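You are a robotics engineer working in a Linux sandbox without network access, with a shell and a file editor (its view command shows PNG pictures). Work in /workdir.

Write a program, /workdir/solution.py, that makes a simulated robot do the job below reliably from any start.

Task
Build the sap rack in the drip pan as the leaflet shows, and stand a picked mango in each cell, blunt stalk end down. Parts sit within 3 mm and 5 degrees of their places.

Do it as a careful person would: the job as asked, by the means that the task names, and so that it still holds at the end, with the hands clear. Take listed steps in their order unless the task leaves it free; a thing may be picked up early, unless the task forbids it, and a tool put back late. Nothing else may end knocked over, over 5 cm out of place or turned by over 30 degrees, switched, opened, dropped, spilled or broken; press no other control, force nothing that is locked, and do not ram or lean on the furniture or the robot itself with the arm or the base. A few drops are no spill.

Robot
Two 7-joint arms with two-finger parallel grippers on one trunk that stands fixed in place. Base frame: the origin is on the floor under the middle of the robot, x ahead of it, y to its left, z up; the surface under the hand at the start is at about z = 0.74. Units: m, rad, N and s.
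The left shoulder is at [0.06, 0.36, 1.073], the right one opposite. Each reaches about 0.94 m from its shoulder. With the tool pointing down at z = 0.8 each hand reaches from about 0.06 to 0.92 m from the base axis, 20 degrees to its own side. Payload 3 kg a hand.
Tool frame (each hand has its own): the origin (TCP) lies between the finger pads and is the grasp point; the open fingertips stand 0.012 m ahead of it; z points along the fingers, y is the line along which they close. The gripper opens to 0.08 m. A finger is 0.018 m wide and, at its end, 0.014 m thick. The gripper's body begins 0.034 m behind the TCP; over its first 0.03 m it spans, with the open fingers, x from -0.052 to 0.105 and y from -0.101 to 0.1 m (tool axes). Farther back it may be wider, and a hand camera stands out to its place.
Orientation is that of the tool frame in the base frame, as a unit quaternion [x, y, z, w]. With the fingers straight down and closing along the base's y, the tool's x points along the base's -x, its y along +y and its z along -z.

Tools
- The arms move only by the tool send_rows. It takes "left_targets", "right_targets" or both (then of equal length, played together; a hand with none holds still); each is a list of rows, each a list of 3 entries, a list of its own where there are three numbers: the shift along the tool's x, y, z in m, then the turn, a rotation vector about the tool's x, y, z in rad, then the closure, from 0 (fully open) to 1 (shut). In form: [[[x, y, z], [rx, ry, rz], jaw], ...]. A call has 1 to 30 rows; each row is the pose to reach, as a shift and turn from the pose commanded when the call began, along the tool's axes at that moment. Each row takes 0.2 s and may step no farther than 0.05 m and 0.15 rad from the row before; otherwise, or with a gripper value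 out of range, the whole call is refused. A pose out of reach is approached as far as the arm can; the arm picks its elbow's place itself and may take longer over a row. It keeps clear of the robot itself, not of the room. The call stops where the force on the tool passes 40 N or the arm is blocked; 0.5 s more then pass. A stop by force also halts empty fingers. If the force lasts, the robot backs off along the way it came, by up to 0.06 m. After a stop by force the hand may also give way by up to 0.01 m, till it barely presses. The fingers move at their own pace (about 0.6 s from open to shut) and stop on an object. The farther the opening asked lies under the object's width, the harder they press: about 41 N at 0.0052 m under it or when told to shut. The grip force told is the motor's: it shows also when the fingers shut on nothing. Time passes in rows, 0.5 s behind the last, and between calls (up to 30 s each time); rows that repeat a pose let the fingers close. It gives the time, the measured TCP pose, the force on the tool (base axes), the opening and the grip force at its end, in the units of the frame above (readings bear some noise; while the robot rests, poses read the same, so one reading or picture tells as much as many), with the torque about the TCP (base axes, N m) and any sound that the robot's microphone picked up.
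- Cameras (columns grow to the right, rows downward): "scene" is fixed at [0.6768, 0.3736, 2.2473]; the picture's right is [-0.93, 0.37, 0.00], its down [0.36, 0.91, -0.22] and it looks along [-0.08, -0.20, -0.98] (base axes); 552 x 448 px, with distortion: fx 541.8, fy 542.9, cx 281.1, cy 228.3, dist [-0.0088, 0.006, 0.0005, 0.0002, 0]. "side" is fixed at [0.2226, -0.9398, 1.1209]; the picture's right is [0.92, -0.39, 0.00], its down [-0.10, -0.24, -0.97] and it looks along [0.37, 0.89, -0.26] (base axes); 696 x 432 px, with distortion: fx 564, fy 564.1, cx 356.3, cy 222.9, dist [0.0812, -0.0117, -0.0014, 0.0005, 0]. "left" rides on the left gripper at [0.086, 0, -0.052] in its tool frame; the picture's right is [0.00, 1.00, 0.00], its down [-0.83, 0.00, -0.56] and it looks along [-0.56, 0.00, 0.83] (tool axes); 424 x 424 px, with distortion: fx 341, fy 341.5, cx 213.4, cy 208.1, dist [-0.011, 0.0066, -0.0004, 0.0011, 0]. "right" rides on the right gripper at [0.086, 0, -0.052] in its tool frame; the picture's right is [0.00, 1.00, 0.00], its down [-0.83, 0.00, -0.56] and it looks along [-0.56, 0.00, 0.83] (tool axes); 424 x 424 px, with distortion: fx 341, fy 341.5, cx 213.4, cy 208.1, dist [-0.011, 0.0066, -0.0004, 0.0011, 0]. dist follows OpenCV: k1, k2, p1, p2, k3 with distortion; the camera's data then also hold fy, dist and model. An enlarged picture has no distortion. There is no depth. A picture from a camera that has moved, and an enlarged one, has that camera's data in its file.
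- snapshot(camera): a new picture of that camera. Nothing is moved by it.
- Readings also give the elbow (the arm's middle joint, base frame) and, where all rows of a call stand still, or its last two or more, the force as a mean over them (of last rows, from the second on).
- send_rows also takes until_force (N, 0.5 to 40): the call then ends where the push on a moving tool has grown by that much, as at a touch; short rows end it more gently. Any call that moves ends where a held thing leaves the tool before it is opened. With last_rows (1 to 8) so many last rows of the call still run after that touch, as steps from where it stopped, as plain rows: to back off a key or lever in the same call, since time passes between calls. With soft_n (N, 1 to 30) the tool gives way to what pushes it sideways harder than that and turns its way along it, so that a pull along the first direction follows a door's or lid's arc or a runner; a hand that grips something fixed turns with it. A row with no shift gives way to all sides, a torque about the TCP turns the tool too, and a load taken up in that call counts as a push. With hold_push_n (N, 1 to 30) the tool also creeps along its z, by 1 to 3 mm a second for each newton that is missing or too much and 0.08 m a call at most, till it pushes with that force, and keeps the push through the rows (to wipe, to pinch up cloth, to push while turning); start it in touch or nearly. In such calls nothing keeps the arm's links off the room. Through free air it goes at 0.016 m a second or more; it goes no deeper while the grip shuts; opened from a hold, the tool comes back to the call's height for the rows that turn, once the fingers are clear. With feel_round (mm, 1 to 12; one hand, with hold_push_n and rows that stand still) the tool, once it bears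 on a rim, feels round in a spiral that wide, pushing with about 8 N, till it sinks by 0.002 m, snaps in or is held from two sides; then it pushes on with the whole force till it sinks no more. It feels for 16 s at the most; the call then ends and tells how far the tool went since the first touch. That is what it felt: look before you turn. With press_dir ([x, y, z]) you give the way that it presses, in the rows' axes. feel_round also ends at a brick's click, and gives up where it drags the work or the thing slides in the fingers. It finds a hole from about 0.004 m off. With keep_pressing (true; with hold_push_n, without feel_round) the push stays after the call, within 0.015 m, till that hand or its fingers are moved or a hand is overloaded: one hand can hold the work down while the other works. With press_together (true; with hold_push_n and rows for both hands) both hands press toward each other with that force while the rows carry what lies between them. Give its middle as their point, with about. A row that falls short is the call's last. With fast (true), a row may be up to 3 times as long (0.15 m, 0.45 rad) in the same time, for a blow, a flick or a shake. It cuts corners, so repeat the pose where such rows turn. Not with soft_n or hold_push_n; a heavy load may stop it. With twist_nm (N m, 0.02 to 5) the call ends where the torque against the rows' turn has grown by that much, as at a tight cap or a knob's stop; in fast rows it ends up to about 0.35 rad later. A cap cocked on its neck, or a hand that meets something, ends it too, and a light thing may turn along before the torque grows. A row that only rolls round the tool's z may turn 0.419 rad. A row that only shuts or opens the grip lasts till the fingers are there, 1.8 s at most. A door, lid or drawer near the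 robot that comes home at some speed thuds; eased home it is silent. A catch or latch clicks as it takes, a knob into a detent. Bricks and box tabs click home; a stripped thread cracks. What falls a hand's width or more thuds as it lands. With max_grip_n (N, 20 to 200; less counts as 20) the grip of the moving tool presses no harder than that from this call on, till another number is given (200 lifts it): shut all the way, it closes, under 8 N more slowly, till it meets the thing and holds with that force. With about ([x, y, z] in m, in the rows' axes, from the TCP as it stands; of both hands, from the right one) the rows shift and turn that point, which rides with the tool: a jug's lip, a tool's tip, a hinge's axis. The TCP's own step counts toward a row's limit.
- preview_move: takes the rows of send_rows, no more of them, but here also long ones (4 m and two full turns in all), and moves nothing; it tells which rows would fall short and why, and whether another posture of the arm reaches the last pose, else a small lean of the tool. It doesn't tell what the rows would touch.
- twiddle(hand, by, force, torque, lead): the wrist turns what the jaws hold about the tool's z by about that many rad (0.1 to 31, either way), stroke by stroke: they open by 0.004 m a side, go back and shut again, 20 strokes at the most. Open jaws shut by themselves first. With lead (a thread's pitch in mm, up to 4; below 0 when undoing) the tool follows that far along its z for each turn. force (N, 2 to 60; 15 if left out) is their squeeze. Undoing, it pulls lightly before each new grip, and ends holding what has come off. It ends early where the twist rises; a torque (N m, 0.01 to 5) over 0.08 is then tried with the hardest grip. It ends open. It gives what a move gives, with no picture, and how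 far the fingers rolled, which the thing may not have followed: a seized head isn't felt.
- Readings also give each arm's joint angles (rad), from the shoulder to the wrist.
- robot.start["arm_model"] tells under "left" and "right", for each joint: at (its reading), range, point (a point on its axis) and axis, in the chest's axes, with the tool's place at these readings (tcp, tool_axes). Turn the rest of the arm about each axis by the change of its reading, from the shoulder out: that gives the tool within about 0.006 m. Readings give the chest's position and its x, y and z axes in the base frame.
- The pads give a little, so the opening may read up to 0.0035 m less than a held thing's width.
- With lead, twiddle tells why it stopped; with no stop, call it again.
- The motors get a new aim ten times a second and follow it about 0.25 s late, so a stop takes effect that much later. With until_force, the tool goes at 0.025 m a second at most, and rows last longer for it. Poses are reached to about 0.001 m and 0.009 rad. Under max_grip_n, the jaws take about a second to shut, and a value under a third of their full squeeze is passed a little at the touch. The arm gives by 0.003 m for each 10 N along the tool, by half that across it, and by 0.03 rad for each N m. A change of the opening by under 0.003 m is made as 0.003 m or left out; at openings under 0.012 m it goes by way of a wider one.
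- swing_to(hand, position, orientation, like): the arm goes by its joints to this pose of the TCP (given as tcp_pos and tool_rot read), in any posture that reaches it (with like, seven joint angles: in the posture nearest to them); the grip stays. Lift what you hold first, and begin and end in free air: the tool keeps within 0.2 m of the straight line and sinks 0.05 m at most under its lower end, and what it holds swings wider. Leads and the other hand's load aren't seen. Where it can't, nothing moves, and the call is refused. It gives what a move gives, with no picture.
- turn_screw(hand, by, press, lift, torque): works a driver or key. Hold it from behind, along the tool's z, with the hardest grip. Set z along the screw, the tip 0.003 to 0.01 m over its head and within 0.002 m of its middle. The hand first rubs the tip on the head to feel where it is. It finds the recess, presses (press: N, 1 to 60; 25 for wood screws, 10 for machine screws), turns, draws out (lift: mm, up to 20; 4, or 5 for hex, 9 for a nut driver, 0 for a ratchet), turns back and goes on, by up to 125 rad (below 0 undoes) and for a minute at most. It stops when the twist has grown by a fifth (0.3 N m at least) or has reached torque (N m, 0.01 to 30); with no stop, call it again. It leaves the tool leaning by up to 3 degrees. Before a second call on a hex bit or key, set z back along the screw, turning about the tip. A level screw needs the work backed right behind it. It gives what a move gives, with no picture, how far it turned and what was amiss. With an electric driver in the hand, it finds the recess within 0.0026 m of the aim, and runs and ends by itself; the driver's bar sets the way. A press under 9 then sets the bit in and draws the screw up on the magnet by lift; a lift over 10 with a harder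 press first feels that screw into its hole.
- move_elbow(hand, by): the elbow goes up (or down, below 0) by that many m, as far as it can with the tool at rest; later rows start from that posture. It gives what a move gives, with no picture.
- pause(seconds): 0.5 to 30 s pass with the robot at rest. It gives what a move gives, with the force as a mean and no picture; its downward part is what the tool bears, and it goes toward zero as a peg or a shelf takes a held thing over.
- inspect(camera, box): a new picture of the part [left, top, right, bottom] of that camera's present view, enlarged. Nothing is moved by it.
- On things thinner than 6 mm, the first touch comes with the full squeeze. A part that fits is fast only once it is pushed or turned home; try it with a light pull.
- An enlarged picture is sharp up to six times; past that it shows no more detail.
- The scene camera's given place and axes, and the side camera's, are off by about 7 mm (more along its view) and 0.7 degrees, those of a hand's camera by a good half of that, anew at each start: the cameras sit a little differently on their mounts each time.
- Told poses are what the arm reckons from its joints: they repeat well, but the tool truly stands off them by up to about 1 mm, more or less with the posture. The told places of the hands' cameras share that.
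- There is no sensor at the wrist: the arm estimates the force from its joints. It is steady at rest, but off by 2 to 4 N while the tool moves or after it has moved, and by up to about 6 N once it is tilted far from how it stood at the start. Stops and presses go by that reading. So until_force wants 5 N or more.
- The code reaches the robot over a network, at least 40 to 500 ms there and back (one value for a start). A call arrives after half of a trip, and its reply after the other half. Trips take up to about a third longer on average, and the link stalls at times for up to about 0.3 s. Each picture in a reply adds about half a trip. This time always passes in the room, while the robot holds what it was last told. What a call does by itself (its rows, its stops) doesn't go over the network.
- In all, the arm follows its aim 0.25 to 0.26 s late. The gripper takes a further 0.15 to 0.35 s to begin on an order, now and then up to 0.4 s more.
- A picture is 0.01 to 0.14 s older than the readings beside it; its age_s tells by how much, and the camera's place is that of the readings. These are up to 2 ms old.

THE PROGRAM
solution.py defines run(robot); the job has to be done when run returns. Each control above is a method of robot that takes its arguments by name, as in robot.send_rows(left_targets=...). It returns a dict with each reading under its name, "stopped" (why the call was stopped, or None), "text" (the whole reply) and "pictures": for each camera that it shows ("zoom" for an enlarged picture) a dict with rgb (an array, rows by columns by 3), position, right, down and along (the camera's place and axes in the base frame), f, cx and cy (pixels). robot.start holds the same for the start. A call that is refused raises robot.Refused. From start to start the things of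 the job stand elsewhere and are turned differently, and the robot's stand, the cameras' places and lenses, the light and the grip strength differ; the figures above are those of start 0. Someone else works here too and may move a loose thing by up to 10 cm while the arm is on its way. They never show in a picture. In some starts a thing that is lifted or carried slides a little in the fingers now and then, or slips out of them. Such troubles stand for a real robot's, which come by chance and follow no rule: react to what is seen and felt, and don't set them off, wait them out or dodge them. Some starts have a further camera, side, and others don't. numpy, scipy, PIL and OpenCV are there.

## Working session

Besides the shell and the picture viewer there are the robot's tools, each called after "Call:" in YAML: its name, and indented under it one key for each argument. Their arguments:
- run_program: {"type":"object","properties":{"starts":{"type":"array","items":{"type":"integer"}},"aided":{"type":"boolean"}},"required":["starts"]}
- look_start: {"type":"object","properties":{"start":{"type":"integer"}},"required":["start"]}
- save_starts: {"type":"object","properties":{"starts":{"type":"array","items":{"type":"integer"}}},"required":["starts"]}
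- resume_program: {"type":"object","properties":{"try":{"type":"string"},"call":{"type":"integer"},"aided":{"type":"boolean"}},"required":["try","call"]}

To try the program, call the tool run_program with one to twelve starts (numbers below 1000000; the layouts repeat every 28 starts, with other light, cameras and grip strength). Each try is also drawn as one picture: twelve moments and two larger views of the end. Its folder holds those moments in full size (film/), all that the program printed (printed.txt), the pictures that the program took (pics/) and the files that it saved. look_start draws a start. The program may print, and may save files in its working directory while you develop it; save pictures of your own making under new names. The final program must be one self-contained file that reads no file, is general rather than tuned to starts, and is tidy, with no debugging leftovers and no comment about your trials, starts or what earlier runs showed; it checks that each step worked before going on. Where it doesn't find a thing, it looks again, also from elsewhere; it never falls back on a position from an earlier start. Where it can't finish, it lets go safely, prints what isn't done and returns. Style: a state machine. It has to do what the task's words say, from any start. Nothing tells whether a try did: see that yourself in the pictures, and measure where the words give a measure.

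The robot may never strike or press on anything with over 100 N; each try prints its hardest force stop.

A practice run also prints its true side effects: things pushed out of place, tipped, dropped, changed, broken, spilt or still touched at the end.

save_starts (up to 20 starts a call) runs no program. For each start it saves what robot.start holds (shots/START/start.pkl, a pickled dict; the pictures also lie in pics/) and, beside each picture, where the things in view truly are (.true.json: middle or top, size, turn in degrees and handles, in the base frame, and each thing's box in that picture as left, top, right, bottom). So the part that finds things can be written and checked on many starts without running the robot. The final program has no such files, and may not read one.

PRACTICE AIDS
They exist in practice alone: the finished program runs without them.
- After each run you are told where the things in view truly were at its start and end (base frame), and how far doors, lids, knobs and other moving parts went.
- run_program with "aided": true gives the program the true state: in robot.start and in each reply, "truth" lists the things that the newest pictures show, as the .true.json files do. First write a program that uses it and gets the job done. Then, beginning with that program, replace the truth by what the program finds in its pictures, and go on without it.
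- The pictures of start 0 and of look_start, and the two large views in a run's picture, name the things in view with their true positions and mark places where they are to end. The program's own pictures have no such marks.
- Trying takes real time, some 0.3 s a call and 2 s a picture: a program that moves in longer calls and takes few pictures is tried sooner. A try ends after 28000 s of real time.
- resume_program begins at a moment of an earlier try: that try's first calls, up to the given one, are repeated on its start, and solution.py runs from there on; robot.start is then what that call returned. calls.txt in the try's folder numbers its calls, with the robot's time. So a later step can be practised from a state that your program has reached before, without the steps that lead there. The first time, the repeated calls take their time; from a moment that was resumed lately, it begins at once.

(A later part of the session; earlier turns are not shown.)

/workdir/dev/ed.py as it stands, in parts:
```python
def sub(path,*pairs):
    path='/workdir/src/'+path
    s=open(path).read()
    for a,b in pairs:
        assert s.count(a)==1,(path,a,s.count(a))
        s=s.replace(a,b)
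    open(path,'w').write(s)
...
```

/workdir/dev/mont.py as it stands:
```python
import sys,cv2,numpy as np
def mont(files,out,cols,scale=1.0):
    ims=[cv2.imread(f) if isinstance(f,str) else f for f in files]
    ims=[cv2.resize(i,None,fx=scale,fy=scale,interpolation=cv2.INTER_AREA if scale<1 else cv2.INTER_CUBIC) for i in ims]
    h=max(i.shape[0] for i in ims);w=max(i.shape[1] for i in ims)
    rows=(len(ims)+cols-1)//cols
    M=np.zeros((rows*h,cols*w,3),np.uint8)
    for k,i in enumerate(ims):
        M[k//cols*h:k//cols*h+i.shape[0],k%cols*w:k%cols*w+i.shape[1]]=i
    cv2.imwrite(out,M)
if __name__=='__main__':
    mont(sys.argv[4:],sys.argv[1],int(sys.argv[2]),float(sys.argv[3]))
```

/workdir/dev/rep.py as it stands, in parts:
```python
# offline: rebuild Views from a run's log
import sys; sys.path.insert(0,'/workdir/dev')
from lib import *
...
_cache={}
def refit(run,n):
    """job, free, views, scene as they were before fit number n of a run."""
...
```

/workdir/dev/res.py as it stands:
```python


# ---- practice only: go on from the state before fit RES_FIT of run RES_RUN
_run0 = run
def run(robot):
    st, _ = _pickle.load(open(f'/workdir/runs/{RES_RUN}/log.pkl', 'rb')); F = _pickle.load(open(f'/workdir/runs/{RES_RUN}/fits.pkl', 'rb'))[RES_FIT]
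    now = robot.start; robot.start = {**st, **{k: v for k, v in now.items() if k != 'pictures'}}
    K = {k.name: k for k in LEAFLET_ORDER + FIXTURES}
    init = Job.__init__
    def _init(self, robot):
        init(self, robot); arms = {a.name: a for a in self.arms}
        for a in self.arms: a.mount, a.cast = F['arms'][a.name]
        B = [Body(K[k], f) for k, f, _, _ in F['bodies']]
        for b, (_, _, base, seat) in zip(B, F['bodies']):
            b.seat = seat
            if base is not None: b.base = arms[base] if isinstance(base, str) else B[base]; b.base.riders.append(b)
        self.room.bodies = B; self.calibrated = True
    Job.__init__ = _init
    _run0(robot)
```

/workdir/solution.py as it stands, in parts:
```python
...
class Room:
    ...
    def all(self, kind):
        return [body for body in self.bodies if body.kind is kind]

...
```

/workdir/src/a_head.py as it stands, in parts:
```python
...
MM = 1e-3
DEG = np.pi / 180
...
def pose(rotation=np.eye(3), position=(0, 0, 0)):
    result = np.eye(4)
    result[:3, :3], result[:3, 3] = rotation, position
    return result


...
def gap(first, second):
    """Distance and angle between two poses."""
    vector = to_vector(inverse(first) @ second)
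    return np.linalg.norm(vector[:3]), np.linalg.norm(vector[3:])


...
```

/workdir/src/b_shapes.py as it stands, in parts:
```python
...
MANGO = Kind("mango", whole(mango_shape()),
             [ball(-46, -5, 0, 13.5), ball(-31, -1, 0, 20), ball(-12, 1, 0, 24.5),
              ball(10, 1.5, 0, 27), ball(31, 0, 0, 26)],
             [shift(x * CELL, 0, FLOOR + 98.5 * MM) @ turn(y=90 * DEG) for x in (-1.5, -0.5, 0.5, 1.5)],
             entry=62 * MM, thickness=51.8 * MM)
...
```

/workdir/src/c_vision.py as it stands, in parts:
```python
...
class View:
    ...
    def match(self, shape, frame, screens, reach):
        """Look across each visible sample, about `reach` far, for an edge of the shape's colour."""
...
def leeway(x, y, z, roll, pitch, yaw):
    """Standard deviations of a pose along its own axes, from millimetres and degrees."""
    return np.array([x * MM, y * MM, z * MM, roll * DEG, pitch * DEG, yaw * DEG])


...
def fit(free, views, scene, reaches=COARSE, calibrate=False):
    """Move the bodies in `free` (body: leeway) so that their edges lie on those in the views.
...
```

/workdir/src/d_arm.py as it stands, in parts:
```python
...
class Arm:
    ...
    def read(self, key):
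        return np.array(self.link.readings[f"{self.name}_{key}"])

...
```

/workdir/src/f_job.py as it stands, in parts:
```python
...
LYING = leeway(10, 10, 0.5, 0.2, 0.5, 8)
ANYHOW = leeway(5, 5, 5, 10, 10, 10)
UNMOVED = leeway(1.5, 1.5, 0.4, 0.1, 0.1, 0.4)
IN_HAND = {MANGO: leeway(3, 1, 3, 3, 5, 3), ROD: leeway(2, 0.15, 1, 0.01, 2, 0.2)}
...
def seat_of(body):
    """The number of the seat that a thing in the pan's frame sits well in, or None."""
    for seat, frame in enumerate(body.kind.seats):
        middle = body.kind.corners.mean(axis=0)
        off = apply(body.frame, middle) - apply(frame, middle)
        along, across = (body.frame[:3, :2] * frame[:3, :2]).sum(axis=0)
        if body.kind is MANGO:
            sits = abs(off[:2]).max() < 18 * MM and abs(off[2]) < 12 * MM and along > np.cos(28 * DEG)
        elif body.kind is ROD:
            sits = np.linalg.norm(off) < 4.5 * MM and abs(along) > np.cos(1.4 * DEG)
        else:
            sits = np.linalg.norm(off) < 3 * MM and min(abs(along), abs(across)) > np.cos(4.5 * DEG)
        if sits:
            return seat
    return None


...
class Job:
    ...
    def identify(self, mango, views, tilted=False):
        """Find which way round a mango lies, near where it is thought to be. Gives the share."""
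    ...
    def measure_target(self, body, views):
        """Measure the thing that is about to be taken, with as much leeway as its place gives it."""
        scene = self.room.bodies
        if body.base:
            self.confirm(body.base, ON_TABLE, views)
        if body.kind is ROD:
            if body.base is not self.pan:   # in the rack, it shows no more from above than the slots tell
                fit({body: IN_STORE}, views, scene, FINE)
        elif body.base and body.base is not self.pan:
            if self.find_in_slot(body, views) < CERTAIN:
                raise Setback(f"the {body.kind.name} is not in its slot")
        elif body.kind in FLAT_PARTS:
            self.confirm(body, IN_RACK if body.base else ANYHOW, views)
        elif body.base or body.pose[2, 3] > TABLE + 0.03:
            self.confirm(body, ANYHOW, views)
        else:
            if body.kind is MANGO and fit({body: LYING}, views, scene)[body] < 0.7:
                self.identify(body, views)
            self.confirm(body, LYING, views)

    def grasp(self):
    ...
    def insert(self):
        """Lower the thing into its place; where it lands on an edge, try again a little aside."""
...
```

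View /workdir/pics/o2.png

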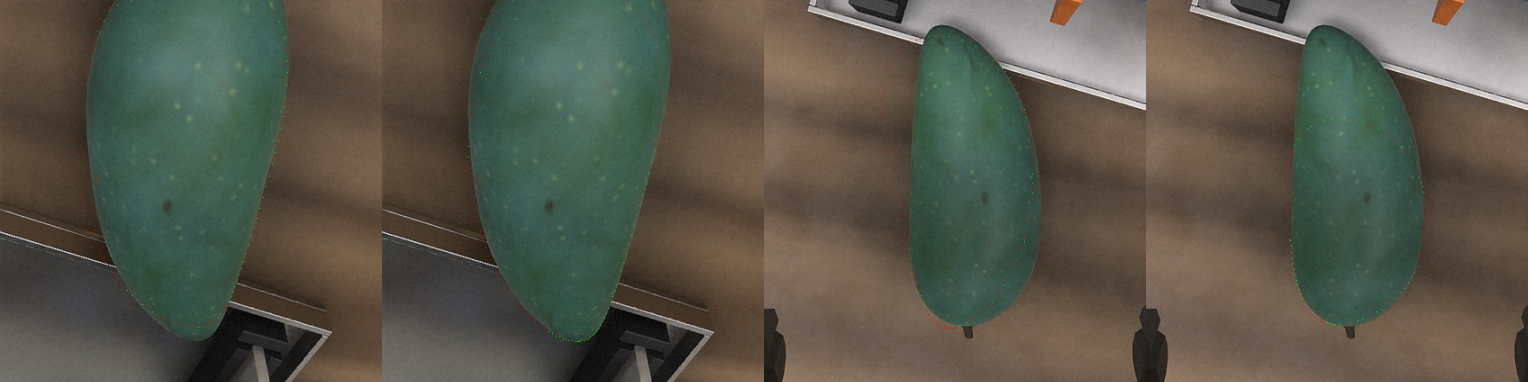

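```bash
cd /workdir && python3 - <<'E'
import sys; sys.path.insert(0,'/workdir/dev')
from ed import *
sub('f_job.py',('along > np.cos(28 * DEG)','along > np.cos(32 * DEG)'),
('''        else:
            if body.kind is MANGO and fit({body: LYING}, views, scene)[body] < 0.7:
                self.identify(body, views)
''','''        else:       # a mango on the table: it lies flat, is propped on something, or lies another way round
            if fit({body: LYING}, views, scene)[body] < 0.7 and fit({body: ANYHOW}, views, scene)[body] < 0.85:
                self.identify(body, views)
'''))
E
./build.sh debug; cat > dev/o3.py <<'E'
import sys,re,glob; sys.path.insert(0,'/workdir/dev')
from rep import *
tot=low=0
for d in sorted(glob.glob('runs/07[129]_start*')+glob.glob('runs/048_start*')):
    run=d[5:]; L=open(d+'/debug.txt').read().split('\n'); state=None; last=None; ns=[]
    for l in L:
        m=re.match(r'\[(\d+)\] == (\w+)',l)
        if m: state=m[2]
        m=re.match(r'\[(\d+)\] fit(\d+) mango share ([\d.]+).* at \[\s*(\S+)\s+(\S+)\s+([\d.]+)',l)
        if m and state=='approach' and m[1]!=last:
            last=m[1]
            if float(m[6])<770:
                tot+=1
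                if float(m[3])<0.7: ns.append(int(m[2]))
    for n in ns[:4]:
        job,free,views,B=refit(run,n); (b,)=free; low+=1
        s=fit({b:LYING},views,B)[b]; f=b.frame; s2=fit({b:ANYHOW},views,B)[b]
        print(run,n,f'lying {s:.2f} anyhow {s2:.2f}','TAKEN moved %.1f mm %.0f deg'%(gap(f,b.frame)[0]/MM,gap(f,b.frame)[1]/DEG) if s2>=0.85 else '',flush=True)
print(tot,'looks,',low,'tested')
E
timeout 550 python3 dev/o3.py | tail -30
```

```text
071_start230 398 lying 0.13 anyhow 0.09 
071_start235 679 lying 0.53 anyhow 0.73 
071_start239 222 lying 0.36 anyhow 0.36 
079_start305 790 lying 0.29 anyhow 0.98 TAKEN moved 4.2 mm 7 deg
079_start307 506 lying 0.15 anyhow 0.13 
079_start307 770 lying 0.58 anyhow 0.97 TAKEN moved 3.9 mm 28 deg
079_start307 776 lying 0.57 anyhow 1.00 TAKEN moved 1.6 mm 29 deg
079_start307 801 lying 0.19 anyhow 0.30 
079_start309 678 lying 0.48 anyhow 0.96 TAKEN moved 5.7 mm 24 deg
079_start309 750 lying 0.59 anyhow 1.00 TAKEN moved 4.7 mm 19 deg
079_start309 756 lying 0.63 anyhow 0.93 TAKEN moved 2.9 mm 20 deg
079_start309 781 lying 0.32 anyhow 0.92 TAKEN moved 5.7 mm 24 deg
437 looks, 12 tested
```

```bash
cd /workdir; (cat dev/libd.py dev/res.py; echo "RES_RUN='079_start309'; RES_FIT=855") > solution.py
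```

```text
(no output)
```

Call:
resume_program:
  try: "079_start309"
  call: 974

```text
start 309: the program ran to its end; ended at 2360 s after 262 calls; force stops 0; side effects: sap mango broken; picture: runs/080_start309/film.png
truly, at the start (base frame, m): drip pan middle [0.602, -0.063, 0.753], turned -98.0 degrees; end plate middle [0.513, -0.416, 0.795], turned -19.0 degrees; end plate middle [0.499, -0.455, 0.795], turned -19.0 degrees; cell divider middle [0.554, -0.297, 0.766], turned -19.0 degrees; cell divider middle [0.54, -0.336, 0.766], turned -19.0 degrees; cell divider middle [0.526, -0.376, 0.766], turned -19.0 degrees; bearer rod middle [0.688, 0.311, 0.761], turned -74.0 degrees; side rail middle [0.769, 0.334, 0.766], turned -74.0 degrees; bearer rod middle [0.728, 0.323, 0.761], turned -74.0 degrees; side rail middle [0.81, 0.345, 0.766], turned -74.0 degrees; picked mango middle [0.77, -0.259, 0.763], turned 3.0 degrees; picked mango middle [0.711, -0.374, 0.763], turned -5.0 degrees; picked mango middle [0.691, -0.48, 0.763], turned -13.0 degrees; picked mango middle [0.773, -0.113, 0.763], turned -59.0 degrees; plate stand middle [0.526, -0.376, 0.75], turned -109.0 degrees; rail rest middle [0.749, 0.329, 0.751], turned -74.0 degrees
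truly, at the end (base frame, m): drip pan middle [0.602, -0.063, 0.753], turned -98.0 degrees; end plate middle [0.584, -0.2, 0.792], turned -8.0 degrees; end plate middle [0.62, 0.074, 0.792], turned 172.0 degrees; cell divider middle [0.611, 0.005, 0.822], turned -7.0 degrees; cell divider middle [0.602, -0.063, 0.822], turned -7.0 degrees; cell divider middle [0.593, -0.131, 0.822], turned -8.0 degrees; bearer rod middle [0.62, -0.065, 0.784], turned -97.0 degrees; side rail middle [0.637, -0.067, 0.822], turned 83.0 degrees; bearer rod middle [0.585, -0.062, 0.784], turned -97.0 degrees; side rail middle [0.568, -0.058, 0.822], turned -97.0 degrees; picked mango middle [0.597, -0.095, 0.84], turned 179.0 degrees; picked mango middle [0.616, -0.026, 0.835], turned -139.0 degrees; picked mango middle [0.611, 0.039, 0.841], turned -3.0 degrees; picked mango middle [0.591, -0.17, 0.84], turned 94.0 degrees
approach: the mango is not where it was
grasp: a thing has slipped out of the fingers
The rack is built and the mangoes stand in it.
```

```bash
cd /workdir && python3 dev/rp.py 080_start309 | fold -w 220; grep "RETAKE\|SETBACK\|lost" runs/080_start309/debug.txt | cut -c1-120; n=$(grep -n "SETBACK the mango is not" runs/080_start309/debug.txt | head -1 | cut -d: -f1); sed -n "$((n-16)),${n}p" runs/080_start309/debug.txt | cut -c1-140;  n=$(grep -n "SETBACK a thing" runs/080_start309/debug.txt | head -1 | cut -d: -f1); sed -n "$((n-14)),${n}p" runs/080_start309/debug.txt | cut -c1-140
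```

```text
080_start309 man0r(26,-15,un,az135) manNl(-20,0,un,az49) manNl(-2,0,un,az49) man0r(26,-15,un,az-45) manNl(-2,0,up,az49) !![79] the mango is not where it was!! man0r(26,-15,un,az-45) man0r(5,-19,up,az-90) man0r(26,-15,un,
az-45) manNr(-1,0,un,az49) man0r(26,-15,un,az-45) manNr(-1,0,un,az49) <[147] lost send_rows > !![147] a thing has slipped out of the fingers!! man0r(38,-15,un,az-45) manNr(44,0,un,az49) man0r(38,-15,un,az-45) {f261 man 0
.69 2,1,-4,-1,4,-1} man0r(42,-18,un,az-45) {f265 man 0.38 1,-0,0,-3,2,0} {f266 man 0.39 -0,0,0,-2,0,-0} L3

[79] SETBACK the mango is not where it was
[147] NOTE lost send_rows 
[147] SETBACK a thing has slipped out of the fingers
[70] right at [ 300.1 -579.9 1179.9] F [0.4 0.  0.3] w 0.0658 g 0.0
[73] fit75 mango share 0.59 moved [ 3.39  0.24 -0.53  0.01 -0.37  0.31] at [396.82  15.5  763.34] -40.7
[73] fit76 mango share 0.97 moved [  0.2   -1.28  -8.72 -14.36   8.86   0.15] at [396.89  13.75 754.7 ] -41.6
[73] fit77 mango share 0.95 moved [ 0.09  0.07  0.12 -0.    0.03  0.01] at [397.03  13.76 754.8 ] -41.6
[74] right at [383.3  26.6 891.8] F [ 2.3 -0.7 -1.8] w 0.0658 g 0.1
[74] == choose cpu 37s real 691s
[74] plan left mango seat None cost 4.2 lean -2 x 0 camx -1.0 az 49 [ 0.65  0.1   0.2   2.46 -0.59  0.64  0.73]
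[74] == approach cpu 46s real 701s
[76] left at [ 300.   580.3 1179.7] F [-1.7 -1.1  1.5] w 0.0668 g 0.0
[79] fit78 mango share 0.57 moved [-0.55  1.22  0.03  0.   -0.18  0.49] at [397.4   15.02 754.55] -41.1
[79] fit79 mango share 0.51 moved [ 2.98  0.93 -1.24 -1.   -2.35 -1.87] at [399.99  13.54 753.  ] -42.3
[79] fit80 mango share 0.36 moved [ 0.1   0.72  0.01  0.   -0.05 -0.44] at [396.55  14.   763.52] -42.8
[79] fit81 mango share 0.23 moved [-0.61 -0.33  0.01 -0.   -0.01  2.33] at [395.76  14.2  763.43] -44.7
[79] fit82 mango share 0.21 moved [ 0.29  0.06 -0.06 -0.   -0.03 -0.13] at [403.74   9.7  763.47] 137.5
[79] fit83 mango share 0.22 moved [-0.07  0.22  0.01 -0.    0.02 -0.19] at [404.19   9.66 763.48] 137.9
[79] fit84 mango share 0.25 moved [-0.09  0.66 -0.08  0.    0.02  0.72] at [396.94  14.54 763.43] -42.0
[79] SETBACK the mango is not where it was
[132] fit172 mango share 0.60 moved [ 0.14  0.23  0.03 -0.01  0.22  0.01] at [396.89  15.89 762.68] -40.7
[132] fit173 mango share 0.98 moved [  0.6   -0.72  -4.56 -17.66   3.7   -0.31] at [397.24  14.63 758.21] -41.6
[132] fit174 mango share 0.98 moved [ 0.03  0.01  0.01 -0.01  0.    0.13] at [397.28  14.61 758.22] -41.5
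[133] == choose cpu 80s real 777s
[133] plan right mango seat None cost 4.1 lean -1 x 0 camx 1.0 az 49 [ 0.43  0.13  0.4   2.49 -0.38  0.38 -1.37]
[133] == approach cpu 90s real 786s
[134] right at [385.9  25.4 890.9] F [ 1.5 -1.5  0.3] w 0.0686 g 0.1
[137] fit175 mango share 0.76 moved [-2.36 -1.6  -1.39  0.01 -1.48 -0.53] at [394.25  14.69 757.28] -41.6
[137] fit176 mango share 0.76 moved [-0.14 -0.03 -0.47  0.01 -0.5  -0.14] at [394.06  14.63 756.83] -41.5
[139] fit177 mango share 0.71 moved [-0.92  0.61  0.89 -0.    0.82 -0.21] at [393.9   15.91 757.42] -42.0
[139] fit178 mango share 0.72 moved [ 0.02  0.08  0.34  0.    0.41 -0.15] at [394.02  16.04 757.71] -42.3
[139] == grasp cpu 90s real 791s
[143] right at [394.2  17.3 760.6] F [ 0.9 -1.3  1.2] w 0.0686 g 0.1
[147] NOTE lost send_rows 
[147] SETBACK a thing has slipped out of the fingers
```

```bash
cd /workdir && cat > dev/o4.py <<'E'
import sys; sys.path.insert(0,'/workdir/dev')
from rep import *
for run,ns in (('079_start305',[790]),('079_start307',[770,776]),('079_start309',[678,750,756,781,855,867]),('080_start309',[75,172]),('071_start235',[679])):
    for n in ns:
        out=[]
        for name,lw in (('any',ANYHOW),('z1',leeway(5,5,1,10,10,10)),('z.3',leeway(5,5,.3,10,10,10))):
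            job,free,views,B=refit(run,n); (b,)=free
            fit({b:LYING},views,B); s=fit({b:lw},views,B)[b]
            out.append(f'{name} {s:.2f} z{b.pose[2,3]/MM:.1f} t{np.degrees(np.arccos(abs(b.pose[2,2]))):.0f}')
        T=[t for c,k,r in job.log[:views[0].call if hasattr(views[0],"call") else __import__("rep")._cache[run][1][n]["call"]][-1:] for t in r.get('truth',[]) if 'mango' in t['name'] and np.linalg.norm(np.array(t['centre'])-b.pose[:3,3])<0.03]
        print(run,n,' | '.join(out),'true',[(round(t['centre'][2]/MM),t['tilt']) for t in T],flush=True)
E
python3 dev/o4.py
```

```text
079_start305 790 any 0.98 z760.4 t6 | z1 0.97 z763.0 t16 | z.3 0.99 z763.4 t18 true [(763, 164)]
079_start307 770 any 0.97 z759.1 t30 | z1 0.37 z762.3 t24 | z.3 0.85 z762.6 t34 true [(764, 147)]
079_start307 776 any 1.00 z762.6 t30 | z1 1.00 z762.6 t30 | z.3 1.00 z762.5 t30 true [(764, 147)]
079_start309 678 any 0.96 z757.8 t21 | z1 0.63 z761.7 t29 | z.3 0.59 z763.1 t10 true [(765, 17)]
079_start309 750 any 1.00 z758.0 t20 | z1 1.00 z760.7 t26 | z.3 1.00 z762.0 t28 true [(763, 165)]
079_start309 756 any 0.93 z761.5 t21 | z1 0.93 z761.5 t21 | z.3 0.93 z761.3 t21 true [(763, 165)]
079_start309 781 any 0.92 z757.7 t22 | z1 0.55 z763.2 t26 | z.3 0.73 z763.5 t34 true [(765, 17)]
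079_start309 855 any 0.95 z757.6 t23 | z1 0.49 z763.3 t28 | z.3 0.67 z763.9 t35 true [(765, 17)]
079_start309 867 any 0.97 z758.2 t23 | z1 0.51 z763.5 t30 | z.3 0.55 z764.4 t5 true [(765, 17)]
080_start309 75 any 0.97 z754.7 t15 | z1 0.36 z761.4 t11 | z.3 0.54 z763.3 t8 true []
080_start309 172 any 0.98 z758.2 t18 | z1 0.97 z759.9 t25 | z.3 0.75 z762.4 t32 true []
071_start235 679 any 0.73 z763.7 t13 | z1 0.73 z764.0 t14 | z.3 0.75 z764.5 t16 true [(763, 16)]
```

```bash
cd /workdir && python3 - <<'E'
import sys; sys.path.insert(0,'/workdir/dev')
from ed import *
sub('f_job.py',('''        else:       # a mango on the table: it lies flat, is propped on something, or lies another way round
            if fit({body: LYING}, views, scene)[body] < 0.7 and fit({body: ANYHOW}, views, scene)[body] < 0.85:
''','''        else:       # a mango on the table lies flat, is tipped, or lies another way round than was thought
            if all(fit({body: freedom}, views, scene)[body] < 0.7 for freedom in (LYING, TIPPED)):
'''),('''ANYHOW = leeway(5, 5, 5, 10, 10, 10)
''','''TIPPED = leeway(5, 5, 0.3, 10, 10, 10)
ANYHOW = leeway(5, 5, 5, 10, 10, 10)
'''))
E
./build.sh && diff runs/final_v4.py solution.py; awk 'length>120' solution.py | wc -l; grep -c -i "truth\|debug\|pickle\|sabot" solution.py; md5sum solution.py; cp solution.py runs/final_v5.py; rm -rf runs/src_080_backup; cp -r src runs/src_080_backup
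```

```text
1772a1773
> TIPPED = leeway(5, 5, 0.3, 10, 10, 10)
1787c1788
<             sits = abs(off[:2]).max() < 18 * MM and abs(off[2]) < 12 * MM and along > np.cos(28 * DEG)
---
>             sits = abs(off[:2]).max() < 18 * MM and abs(off[2]) < 12 * MM and along > np.cos(32 * DEG)
2170,2171c2171,2172
<         else:
<             if body.kind is MANGO and fit({body: LYING}, views, scene)[body] < 0.7:
---
>         else:       # a mango on the table lies flat, is tipped, or lies another way round than was thought
>             if all(fit({body: freedom}, views, scene)[body] < 0.7 for freedom in (LYING, TIPPED)):
0
0
53ce63605ef28c2bcbff46392c04809f  solution.py
```

Call:
run_program:
  starts: [272,273,274,275,276,277,278,279,280,281,282,283]

```text
start 272: the program ran to its end; ended at 969 s after 567 calls; force stops 0; side effects: none; picture: runs/081_start272/film.png
truly, at the start (base frame, m): drip pan middle [0.495, 0.075, 0.753], turned 166.0 degrees; end plate middle [0.532, -0.234, 0.795], turned 5.0 degrees; end plate middle [0.536, -0.276, 0.795], turned 5.0 degrees; cell divider middle [0.521, -0.108, 0.766], turned 5.0 degrees; cell divider middle [0.525, -0.15, 0.766], turned 5.0 degrees; cell divider middle [0.529, -0.192, 0.766], turned 5.0 degrees; bearer rod middle [0.595, 0.393, 0.761], turned -87.0 degrees; side rail middle [0.68, 0.397, 0.766], turned -87.0 degrees; bearer rod middle [0.637, 0.395, 0.761], turned -87.0 degrees; side rail middle [0.722, 0.399, 0.766], turned -87.0 degrees; picked mango middle [0.667, -0.165, 0.763], turned -11.0 degrees; picked mango middle [0.689, -0.264, 0.763], turned -5.0 degrees; picked mango middle [0.578, -0.365, 0.763], turned 4.0 degrees; picked mango middle [0.717, 0.119, 0.763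], turned -89.0 degrees; plate stand middle [0.529, -0.192, 0.75], turned -85.0 degrees; rail rest middle [0.659, 0.396, 0.751], turned -87.0 degrees
truly, at the end (base frame, m): drip pan middle [0.495, 0.075, 0.753], turned 166.0 degrees; end plate middle [0.629, 0.041, 0.792], turned 76.0 degrees; end plate middle [0.361, 0.108, 0.792], turned 76.0 degrees; cell divider middle [0.562, 0.058, 0.821], turned 76.0 degrees; cell divider middle [0.496, 0.075, 0.821], turned 76.0 degrees; cell divider middle [0.428, 0.091, 0.821], turned 76.0 degrees; bearer rod middle [0.501, 0.091, 0.784], turned -14.0 degrees; side rail middle [0.504, 0.108, 0.821], turned -14.0 degrees; bearer rod middle [0.491, 0.057, 0.784], turned -14.0 degrees; side rail middle [0.487, 0.041, 0.821], turned -14.0 degrees; picked mango middle [0.53, 0.069, 0.84], turned 9.0 degrees; picked mango middle [0.598, 0.053, 0.842], turned -72.0 degrees; picked mango middle [0.389, 0.104, 0.839], turned -7.0 degrees; picked mango middle [0.462, 0.083, 0.838], turned 34.0 degrees
The rack is built and the mangoes stand in it.

start 273: the program ran to its end; ended at 917 s after 609 calls; force stops 0; side effects: none; picture: runs/081_start273/film.png
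truly, at the start (base frame, m): drip pan middle [0.544, 0.008, 0.753], turned -110.0 degrees; end plate middle [0.473, -0.371, 0.795], turned -13.0 degrees; end plate middle [0.463, -0.412, 0.795], turned -13.0 degrees; cell divider middle [0.502, -0.249, 0.766], turned -13.0 degrees; cell divider middle [0.492, -0.289, 0.766], turned -13.0 degrees; cell divider middle [0.482, -0.33, 0.766], turned -13.0 degrees; bearer rod middle [0.624, 0.372, 0.761], turned -109.0 degrees; side rail middle [0.704, 0.345, 0.766], turned -109.0 degrees; bearer rod middle [0.663, 0.359, 0.761], turned -109.0 degrees; side rail middle [0.743, 0.331, 0.766], turned -109.0 degrees; picked mango middle [0.688, -0.239, 0.763], turned -8.0 degrees; picked mango middle [0.711, -0.332, 0.763], turned 2.0 degrees; picked mango middle [0.63, -0.451, 0.763], turned -9.0 degrees; picked mango middle [0.731, -0.106, 0.763], turned -92.0 degrees; plate stand middle [0.482, -0.33, 0.75], turned -103.0 degrees; rail rest middle [0.684, 0.352, 0.751], turned -109.0 degrees
truly, at the end (base frame, m): drip pan middle [0.544, 0.008, 0.753], turned -110.0 degrees; end plate middle [0.591, 0.137, 0.792], turned 160.0 degrees; end plate middle [0.498, -0.122, 0.792], turned 160.0 degrees; cell divider middle [0.522, -0.057, 0.822], turned -20.0 degrees; cell divider middle [0.568, 0.073, 0.822], turned 160.0 degrees; cell divider middle [0.544, 0.008, 0.822], turned 160.0 degrees; bearer rod middle [0.561, 0.001, 0.784], turned -110.0 degrees; side rail middle [0.577, -0.004, 0.822], turned -110.0 degrees; bearer rod middle [0.528, 0.014, 0.784], turned -110.0 degrees; side rail middle [0.512, 0.02, 0.821], turned -110.0 degrees; picked mango middle [0.516, -0.091, 0.839], turned 173.0 degrees; picked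 mango middle [0.536, -0.025, 0.84], turned -80.0 degrees; picked mango middle [0.56, 0.044, 0.839], turned -89.0 degrees; picked mango middle [0.579, 0.105, 0.841], turned 160.0 degrees
The rack is built and the mangoes stand in it.

start 274: the program ran to its end; ended at 921 s after 574 calls; force stops 0; side effects: none; picture: runs/081_start274/film.png
truly, at the start (base frame, m): drip pan middle [0.437, 0.149, 0.753], turned 179.0 degrees; end plate middle [0.523, -0.188, 0.795], turned 8.0 degrees; end plate middle [0.529, -0.23, 0.795], turned 8.0 degrees; cell divider middle [0.506, -0.063, 0.766], turned 8.0 degrees; cell divider middle [0.512, -0.105, 0.766], turned 8.0 degrees; cell divider middle [0.517, -0.147, 0.766], turned 8.0 degrees; bearer rod middle [0.406, 0.446, 0.761], turned -88.0 degrees; side rail middle [0.49, 0.448, 0.766], turned -88.0 degrees; bearer rod middle [0.448, 0.447, 0.761], turned -88.0 degrees; side rail middle [0.532, 0.449, 0.766], turned -88.0 degrees; picked mango middle [0.715, -0.125, 0.763], turned -2.0 degrees; picked mango middle [0.673, -0.22, 0.763], turned 3.0 degrees; picked mango middle [0.572, -0.353, 0.763], turned 22.0 degrees; picked mango middle [0.718, 0.03, 0.763], turned -83.0 degrees; plate stand middle [0.517, -0.147, 0.75], turned -82.0 degrees; rail rest middle [0.469, 0.447, 0.751], turned -88.0 degrees
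truly, at the end (base frame, m): drip pan middle [0.437, 0.149, 0.753], turned 179.0 degrees; end plate middle [0.299, 0.15, 0.792], turned -90.0 degrees; end plate middle [0.575, 0.149, 0.792], turned 90.0 degrees; cell divider middle [0.506, 0.149, 0.821], turned 89.0 degrees; cell divider middle [0.367, 0.149, 0.822], turned 90.0 degrees; cell divider middle [0.436, 0.149, 0.821], turned 90.0 degrees; bearer rod middle [0.437, 0.131, 0.784], turned 0.0 degrees; side rail middle [0.437, 0.184, 0.821], turned 0.0 degrees; bearer rod middle [0.438, 0.167, 0.784], turned 0.0 degrees; side rail middle [0.437, 0.115, 0.821], turned 0.0 degrees; picked mango middle [0.54, 0.151, 0.84], turned 16.0 degrees; picked mango middle [0.47, 0.151, 0.839], turned 34.0 degrees; picked mango middle [0.327, 0.151, 0.839], turned 14.0 degrees; picked mango middle [0.396, 0.151, 0.839], turned 14.0 degrees
The rack is built and the mangoes stand in it.

start 275: the program ran to its end; ended at 927 s after 601 calls; force stops 0; side effects: none; picture: runs/081_start275/film.png
truly, at the start (base frame, m): drip pan middle [0.524, -0.066, 0.753], turned 18.0 degrees; end plate middle [0.618, -0.376, 0.795], turned 35.0 degrees; end plate middle [0.643, -0.411, 0.795], turned 35.0 degrees; cell divider middle [0.546, -0.273, 0.766], turned 35.0 degrees; cell divider middle [0.57, -0.308, 0.766], turned 35.0 degrees; cell divider middle [0.594, -0.342, 0.766], turned 35.0 degrees; bearer rod middle [0.59, 0.308, 0.761], turned -79.0 degrees; side rail middle [0.673, 0.324, 0.766], turned -79.0 degrees; bearer rod middle [0.632, 0.316, 0.761], turned -79.0 degrees; side rail middle [0.715, 0.332, 0.766], turned -79.0 degrees; picked mango middle [0.797, -0.265, 0.763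], turned 12.0 degrees; picked mango middle [0.779, -0.369, 0.763], turned -18.0 degrees; picked mango middle [0.778, -0.499, 0.763], turned 18.0 degrees; picked mango middle [0.767, -0.126, 0.763], turned -78.0 degrees; plate stand middle [0.594, -0.342, 0.75], turned -55.0 degrees; rail rest middle [0.653, 0.32, 0.751], turned -79.0 degrees
truly, at the end (base frame, m): drip pan middle [0.524, -0.066, 0.753], turned 18.0 degrees; end plate middle [0.393, -0.111, 0.792], turned 108.0 degrees; end plate middle [0.655, -0.023, 0.792], turned 108.0 degrees; cell divider middle [0.589, -0.045, 0.821], turned 108.0 degrees; cell divider middle [0.523, -0.066, 0.821], turned 108.0 degrees; cell divider middle [0.458, -0.088, 0.821], turned 109.0 degrees; bearer rod middle [0.519, -0.05, 0.784], turned -162.0 degrees; side rail middle [0.534, -0.099, 0.821], turned -161.0 degrees; bearer rod middle [0.529, -0.084, 0.784], turned -162.0 degrees; side rail middle [0.513, -0.034, 0.821], turned -161.0 degrees; picked mango middle [0.493, -0.078, 0.838], turned -167.0 degrees; picked mango middle [0.561, -0.056, 0.838], turned -175.0 degrees; picked mango middle [0.426, -0.101, 0.838], turned 162.0 degrees; picked mango middle [0.626, -0.032, 0.838], turned -157.0 degrees
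The rack is built and the mangoes stand in it.

start 276: the program ran to its end; ended at 1058 s after 636 calls; force stops 0; side effects: none; picture: runs/081_start276/film.png
truly, at the start (base frame, m): drip pan middle [0.591, 0.156, 0.753], turned -99.0 degrees; end plate middle [0.485, -0.221, 0.795], turned -29.0 degrees; end plate middle [0.465, -0.257, 0.795], turned -29.0 degrees; cell divider middle [0.547, -0.111, 0.766], turned -29.0 degrees; cell divider middle [0.527, -0.148, 0.766], turned -29.0 degrees; cell divider middle [0.506, -0.184, 0.766], turned -29.0 degrees; bearer rod middle [0.603, 0.53, 0.761], turned -93.0 degrees; side rail middle [0.687, 0.526, 0.766], turned -93.0 degrees; bearer rod middle [0.645, 0.528, 0.761], turned -93.0 degrees; side rail middle [0.729, 0.524, 0.766], turned -93.0 degrees; picked mango middle [0.764, -0.029, 0.763], turned 8.0 degrees; picked mango middle [0.755, -0.133, 0.763], turned 3.0 degrees; picked mango middle [0.691, -0.293, 0.763], turned 3.0 degrees; picked mango middle [0.745, 0.167, 0.763], turned -100.0 degrees; rail rest middle [0.666, 0.527, 0.751], turned -93.0 degrees; plate stand middle [0.506, -0.184, 0.75], turned -119.0 degrees
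truly, at the end (base frame, m): drip pan middle [0.591, 0.156, 0.753], turned -99.0 degrees; end plate middle [0.613, 0.292, 0.792], turned -9.0 degrees; end plate middle [0.57, 0.019, 0.792], turned 171.0 degrees; cell divider middle [0.591, 0.156, 0.821], turned -9.0 degrees; cell divider middle [0.601, 0.224, 0.821], turned -9.0 degrees; cell divider middle [0.58, 0.087, 0.821], turned -9.0 degrees; bearer rod middle [0.608, 0.152, 0.784], turned -99.0 degrees; side rail middle [0.557, 0.161, 0.821], turned -99.0 degrees; bearer rod middle [0.574, 0.159, 0.784], turned -99.0 degrees; side rail middle [0.625, 0.15, 0.821], turned -99.0 degrees; picked mango middle [0.579, 0.048, 0.84], turned 112.0 degrees; picked mango middle [0.602, 0.26, 0.841], turned 25.0 degrees; picked mango middle [0.598, 0.189, 0.84], turned -40.0 degrees; picked mango middle [0.588, 0.121, 0.838], turned -160.0 degrees
The rack is built and the mangoes stand in it.

start 277: the program ran to its end; ended at 916 s after 602 calls; force stops 0; side effects: none; picture: runs/081_start277/film.png
truly, at the start (base frame, m): drip pan middle [0.453, 0.008, 0.753], turned -32.0 degrees; end plate middle [0.503, -0.307, 0.795], turned -17.0 degrees; end plate middle [0.491, -0.347, 0.795], turned -17.0 degrees; cell divider middle [0.539, -0.186, 0.766], turned -17.0 degrees; cell divider middle [0.527, -0.226, 0.766], turned -17.0 degrees; cell divider middle [0.515, -0.266, 0.766], turned -17.0 degrees; bearer rod middle [0.58, 0.434, 0.761], turned -99.0 degrees; side rail middle [0.663, 0.421, 0.766], turned -99.0 degrees; bearer rod middle [0.621, 0.428, 0.761], turned -99.0 degrees; side rail middle [0.705, 0.415, 0.766], turned -99.0 degrees; picked mango middle [0.724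, -0.162, 0.763], turned 12.0 degrees; picked mango middle [0.676, -0.266, 0.763], turned -6.0 degrees; picked mango middle [0.767, -0.366, 0.763], turned 4.0 degrees; picked mango middle [0.7, 0.094, 0.763], turned -66.0 degrees; rail rest middle [0.643, 0.425, 0.751], turned -99.0 degrees; plate stand middle [0.515, -0.266, 0.75], turned -107.0 degrees
truly, at the end (base frame, m): drip pan middle [0.453, 0.008, 0.753], turned -32.0 degrees; end plate middle [0.336, 0.081, 0.792], turned 58.0 degrees; end plate middle [0.569, -0.066, 0.792], turned 58.0 degrees; cell divider middle [0.394, 0.045, 0.822], turned 58.0 degrees; cell divider middle [0.453, 0.007, 0.822], turned 58.0 degrees; cell divider middle [0.511, -0.029, 0.821], turned 58.0 degrees; bearer rod middle [0.443, -0.007, 0.784], turned -32.0 degrees; side rail middle [0.471, 0.037, 0.821], turned -32.0 degrees; bearer rod middle [0.462, 0.023, 0.784], turned -32.0 degrees; side rail middle [0.434, -0.022, 0.821], turned -32.0 degrees; picked mango middle [0.547, -0.046, 0.84], turned 171.0 degrees; picked mango middle [0.419, 0.031, 0.839], turned -23.0 degrees; picked mango middle [0.477, -0.006, 0.839], turned -20.0 degrees; picked mango middle [0.367, 0.064, 0.84], turned 36.0 degrees
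The rack is built and the mangoes stand in it.

start 278: the program ran to its end; ended at 1015 s after 613 calls; force stops 0; side effects: none; picture: runs/081_start278/film.png
truly, at the start (base frame, m): drip pan middle [0.583, 0.016, 0.753], turned 17.0 degrees; end plate middle [0.527, -0.329, 0.795], turned -1.0 degrees; end plate middle [0.527, -0.371, 0.795], turned -1.0 degrees; cell divider middle [0.529, -0.203, 0.766], turned -1.0 degrees; cell divider middle [0.529, -0.245, 0.766], turned -1.0 degrees; cell divider middle [0.528, -0.287, 0.766], turned -1.0 degrees; bearer rod middle [0.524, 0.344, 0.761], turned -109.0 degrees; side rail middle [0.604, 0.317, 0.766], turned -109.0 degrees; bearer rod middle [0.564, 0.331, 0.761], turned -109.0 degrees; side rail middle [0.644, 0.303, 0.766], turned -109.0 degrees; picked mango middle [0.859, -0.265, 0.763], turned 35.0 degrees; picked mango middle [0.689, -0.269, 0.763], turned -16.0 degrees; picked mango middle [0.814, -0.454, 0.763], turned -23.0 degrees; picked mango middle [0.855, 0.036, 0.763], turned -107.0 degrees; plate stand middle [0.528, -0.287, 0.75], turned -91.0 degrees; rail rest middle [0.584, 0.324, 0.751], turned -109.0 degrees
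truly, at the end (base frame, m): drip pan middle [0.583, 0.016, 0.753], turned 17.0 degrees; end plate middle [0.715, 0.056, 0.792], turned 107.0 degrees; end plate middle [0.451, -0.025, 0.792], turned 107.0 degrees; cell divider middle [0.649, 0.036, 0.822], turned 107.0 degrees; cell divider middle [0.583, 0.016, 0.822], turned 107.0 degrees; cell divider middle [0.517, -0.005, 0.822], turned 107.0 degrees; bearer rod middle [0.59, -0.001, 0.784], turned -163.0 degrees; side rail middle [0.573, 0.049, 0.821], turned -163.0 degrees; bearer rod middle [0.579, 0.033, 0.784], turned -163.0 degrees; side rail middle [0.593, -0.017, 0.822], turned -163.0 degrees; picked mango middle [0.485, -0.02, 0.841], turned 101.0 degrees; picked mango middle [0.621, 0.026, 0.839], turned -154.0 degrees; picked mango middle [0.551, 0.003, 0.838], turned 159.0 degrees; picked mango middle [0.675, 0.045, 0.839], turned 37.0 degrees
The rack is built and the mangoes stand in it.

start 279: the program ran to its end; ended at 933 s after 580 calls; force stops 0; side effects: none; picture: runs/081_start279/film.png
truly, at the start (base frame, m): drip pan middle [0.433, 0.12, 0.753], turned -161.0 degrees; end plate middle [0.414, -0.194, 0.795], turned 12.0 degrees; end plate middle [0.422, -0.235, 0.795], turned 12.0 degrees; cell divider middle [0.388, -0.07, 0.766], turned 12.0 degrees; cell divider middle [0.396, -0.112, 0.766], turned 12.0 degrees; cell divider middle [0.405, -0.153, 0.766], turned 12.0 degrees; bearer rod middle [0.623, 0.395, 0.761], turned -76.0 degrees; side rail middle [0.705, 0.415, 0.766], turned -76.0 degrees; bearer rod middle [0.663, 0.405, 0.761], turned -76.0 degrees; side rail middle [0.746, 0.425, 0.766], turned -76.0 degrees; picked mango middle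 [0.668, -0.094, 0.763], turned -14.0 degrees; picked mango middle [0.719, -0.212, 0.763], turned -6.0 degrees; picked mango middle [0.568, -0.325, 0.763], turned 24.0 degrees; picked mango middle [0.724, 0.068, 0.763], turned -60.0 degrees; plate stand middle [0.405, -0.153, 0.75], turned -78.0 degrees; rail rest middle [0.684, 0.41, 0.751], turned -76.0 degrees
truly, at the end (base frame, m): drip pan middle [0.433, 0.12, 0.753], turned -161.0 degrees; end plate middle [0.303, 0.076, 0.792], turned 109.0 degrees; end plate middle [0.564, 0.166, 0.792], turned 109.0 degrees; cell divider middle [0.368, 0.098, 0.821], turned 109.0 degrees; cell divider middle [0.433, 0.121, 0.821], turned 109.0 degrees; cell divider middle [0.498, 0.144, 0.821], turned 109.0 degrees; bearer rod middle [0.44, 0.105, 0.784], turned -161.0 degrees; side rail middle [0.444, 0.088, 0.821], turned -161.0 degrees; bearer rod middle [0.428, 0.138, 0.784], turned 19.0 degrees; side rail middle [0.422, 0.154, 0.821], turned 19.0 degrees; picked mango middle [0.338, 0.087, 0.838], turned 40.0 degrees; picked mango middle [0.463, 0.134, 0.84], turned 46.0 degrees; picked mango middle [0.399, 0.113, 0.84], turned -128.0 degrees; picked mango middle [0.532, 0.16, 0.841], turned -111.0 degrees
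The rack is built and the mangoes stand in it.

start 280: the program ran to its end; ended at 955 s after 619 calls; force stops 0; side effects: none; picture: runs/081_start280/film.png
truly, at the start (base frame, m): drip pan middle [0.527, 0.002, 0.753], turned 78.0 degrees; end plate middle [0.5, -0.352, 0.795], turned 35.0 degrees; end plate middle [0.524, -0.387, 0.795], turned 35.0 degrees; cell divider middle [0.428, -0.249, 0.766], turned 35.0 degrees; cell divider middle [0.452, -0.283, 0.766], turned 35.0 degrees; cell divider middle [0.476, -0.318, 0.766], turned 35.0 degrees; bearer rod middle [0.566, 0.362, 0.761], turned -88.0 degrees; side rail middle [0.65, 0.365, 0.766], turned -88.0 degrees; bearer rod middle [0.608, 0.363, 0.761], turned -88.0 degrees; side rail middle [0.692, 0.367, 0.766], turned -88.0 degrees; picked mango middle [0.695, -0.232, 0.763], turned 1.0 degrees; picked mango middle [0.677, -0.324, 0.763], turned -5.0 degrees; picked mango middle [0.732, -0.422, 0.763], turned 17.0 degrees; picked mango middle [0.688, 0.05, 0.763], turned -91.0 degrees; plate stand middle [0.476, -0.318, 0.75], turned -55.0 degrees; rail rest middle [0.629, 0.364, 0.751], turned -88.0 degrees
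truly, at the end (base frame, m): drip pan middle [0.527, 0.002, 0.753], turned 78.0 degrees; end plate middle [0.497, -0.133, 0.792], turned -12.0 degrees; end plate middle [0.555, 0.137, 0.792], turned 168.0 degrees; cell divider middle [0.541, 0.069, 0.822], turned 168.0 degrees; cell divider middle [0.526, 0.002, 0.822], turned 168.0 degrees; cell divider middle [0.512, -0.065, 0.822], turned 168.0 degrees; bearer rod middle [0.509, 0.005, 0.784], turned -102.0 degrees; side rail middle [0.493, 0.009, 0.821], turned -102.0 degrees; bearer rod middle [0.543, -0.001, 0.784], turned -102.0 degrees; side rail middle [0.56, -0.005, 0.822], turned -102.0 degrees; picked mango middle [0.508, -0.104, 0.841], turned 148.0 degrees; picked mango middle [0.536, 0.036, 0.84], turned -60.0 degrees; picked mango middle [0.55, 0.104, 0.839], turned -84.0 degrees; picked mango middle [0.521, -0.032, 0.84], turned -31.0 degrees
The rack is built and the mangoes stand in it.

start 281: the program ran to its end; ended at 1095 s after 648 calls; force stops 0; side effects: none; picture: runs/081_start281/film.png
truly, at the start (base frame, m): drip pan middle [0.602, -0.063, 0.753], turned -98.0 degrees; end plate middle [0.513, -0.416, 0.795], turned -19.0 degrees; end plate middle [0.499, -0.455, 0.795], turned -19.0 degrees; cell divider middle [0.554, -0.297, 0.766], turned -19.0 degrees; cell divider middle [0.54, -0.336, 0.766], turned -19.0 degrees; cell divider middle [0.526, -0.376, 0.766], turned -19.0 degrees; bearer rod middle [0.688, 0.311, 0.761], turned -74.0 degrees; side rail middle [0.769, 0.334, 0.766], turned -74.0 degrees; bearer rod middle [0.728, 0.323, 0.761], turned -74.0 degrees; side rail middle [0.81, 0.345, 0.766], turned -74.0 degrees; picked mango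 middle [0.77, -0.259, 0.763], turned 3.0 degrees; picked mango middle [0.711, -0.374, 0.763], turned -5.0 degrees; picked mango middle [0.691, -0.48, 0.763], turned -13.0 degrees; picked mango middle [0.773, -0.113, 0.763], turned -59.0 degrees; plate stand middle [0.526, -0.376, 0.75], turned -109.0 degrees; rail rest middle [0.749, 0.329, 0.751], turned -74.0 degrees
truly, at the end (base frame, m): drip pan middle [0.602, -0.063, 0.753], turned -98.0 degrees; end plate middle [0.621, 0.074, 0.792], turned 172.0 degrees; end plate middle [0.584, -0.2, 0.792], turned -8.0 degrees; cell divider middle [0.603, -0.063, 0.821], turned -8.0 degrees; cell divider middle [0.612, 0.006, 0.821], turned -8.0 degrees; cell divider middle [0.594, -0.131, 0.821], turned -8.0 degrees; bearer rod middle [0.585, -0.06, 0.784], turned -98.0 degrees; side rail middle [0.569, -0.058, 0.821], turned -98.0 degrees; bearer rod middle [0.62, -0.066, 0.784], turned -98.0 degrees; side rail middle [0.637, -0.068, 0.821], turned -98.0 degrees; picked mango middle [0.594, -0.169, 0.841], turned 135.0 degrees; picked mango middle [0.601, -0.098, 0.84], turned -47.0 degrees; picked mango middle [0.61, -0.031, 0.839], turned -54.0 degrees; picked mango middle [0.625, 0.036, 0.837], turned 152.0 degrees
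The rack is built and the mangoes stand in it.

start 282: the program ran to its end; ended at 1019 s after 613 calls; force stops 0; side effects: none; picture: runs/081_start282/film.png
truly, at the start (base frame, m): drip pan middle [0.496, 0.1, 0.753], turned -13.0 degrees; end plate middle [0.457, -0.175, 0.795], turned -5.0 degrees; end plate middle [0.453, -0.217, 0.795], turned -5.0 degrees; cell divider middle [0.469, -0.05, 0.766], turned -5.0 degrees; cell divider middle [0.465, -0.091, 0.766], turned -5.0 degrees; cell divider middle [0.461, -0.133, 0.766], turned -5.0 degrees; bearer rod middle [0.596, 0.447, 0.761], turned -105.0 degrees; side rail middle [0.678, 0.425, 0.766], turned -105.0 degrees; bearer rod middle [0.637, 0.436, 0.761], turned -105.0 degrees; side rail middle [0.718, 0.414, 0.766], turned -105.0 degrees; picked mango middle [0.622, -0.168, 0.763], turned -9.0 degrees; picked mango middle [0.785, -0.269, 0.763], turned 12.0 degrees; picked mango middle [0.558, -0.324, 0.763], turned 10.0 degrees; picked mango middle [0.74, 0.088, 0.763], turned -86.0 degrees; plate stand middle [0.461, -0.133, 0.75], turned -95.0 degrees; rail rest middle [0.657, 0.43, 0.751], turned -105.0 degrees
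truly, at the end (base frame, m): drip pan middle [0.496, 0.1, 0.753], turned -13.0 degrees; end plate middle [0.63, 0.067, 0.792], turned 77.0 degrees; end plate middle [0.361, 0.132, 0.792], turned 77.0 degrees; cell divider middle [0.563, 0.083, 0.821], turned 77.0 degrees; cell divider middle [0.496, 0.1, 0.822], turned 77.0 degrees; cell divider middle [0.429, 0.115, 0.821], turned 77.0 degrees; bearer rod middle [0.501, 0.116, 0.784], turned -13.0 degrees; side rail middle [0.487, 0.066, 0.821], turned -13.0 degrees; bearer rod middle [0.492, 0.082, 0.784], turned -13.0 degrees; side rail middle [0.504, 0.133, 0.821], turned -13.0 degrees; picked mango middle [0.457, 0.11, 0.839], turned 2.0 degrees; picked mango middle [0.389, 0.127, 0.838], turned -6.0 degrees; picked mango middle [0.596, 0.078, 0.84], turned 22.0 degrees; picked mango middle [0.523, 0.094, 0.839], turned 1.0 degrees
The rack is built and the mangoes stand in it.

start 283: the program ran to its end; ended at 1016 s after 568 calls; force stops 0; side effects: none; picture: runs/081_start283/film.png
truly, at the start (base frame, m): drip pan middle [0.449, 0.108, 0.753], turned 149.0 degrees; end plate middle [0.392, -0.259, 0.795], turned -36.0 degrees; end plate middle [0.367, -0.293, 0.795], turned -36.0 degrees; cell divider middle [0.466, -0.158, 0.766], turned -36.0 degrees; cell divider middle [0.441, -0.192, 0.766], turned -36.0 degrees; cell divider middle [0.417, -0.225, 0.766], turned -36.0 degrees; bearer rod middle [0.493, 0.442, 0.761], turned -103.0 degrees; side rail middle [0.576, 0.423, 0.766], turned -103.0 degrees; bearer rod middle [0.534, 0.433, 0.761], turned -103.0 degrees; side rail middle [0.617, 0.414, 0.766], turned -103.0 degrees; picked mango middle [0.712,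 -0.093, 0.763], turned 20.0 degrees; picked mango middle [0.599, -0.199, 0.763], turned 4.0 degrees; picked mango middle [0.643, -0.36, 0.763], turned 39.0 degrees; picked mango middle [0.713, 0.109, 0.763], turned -99.0 degrees; rail rest middle [0.555, 0.428, 0.751], turned -103.0 degrees; plate stand middle [0.417, -0.225, 0.75], turned -126.0 degrees
truly, at the end (base frame, m): drip pan middle [0.449, 0.108, 0.753], turned 149.0 degrees; end plate middle [0.331, 0.179, 0.792], turned -121.0 degrees; end plate middle [0.568, 0.038, 0.792], turned 59.0 degrees; cell divider middle [0.39, 0.143, 0.822], turned -121.0 degrees; cell divider middle [0.449, 0.108, 0.821], turned -121.0 degrees; cell divider middle [0.509, 0.072, 0.821], turned -121.0 degrees; bearer rod middle [0.459, 0.123, 0.784], turned -31.0 degrees; side rail middle [0.467, 0.137, 0.821], turned -31.0 degrees; bearer rod middle [0.44, 0.093, 0.784], turned -31.0 degrees; side rail middle [0.432, 0.078, 0.821], turned -31.0 degrees; picked mango middle [0.415, 0.131, 0.839], turned -21.0 degrees; picked mango middle [0.362, 0.163, 0.84], turned -8.0 degrees; picked mango middle [0.478, 0.093, 0.839], turned 1.0 degrees; picked mango middle [0.539, 0.057, 0.84], turned 31.0 degrees
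The rack is built and the mangoes stand in it.
```

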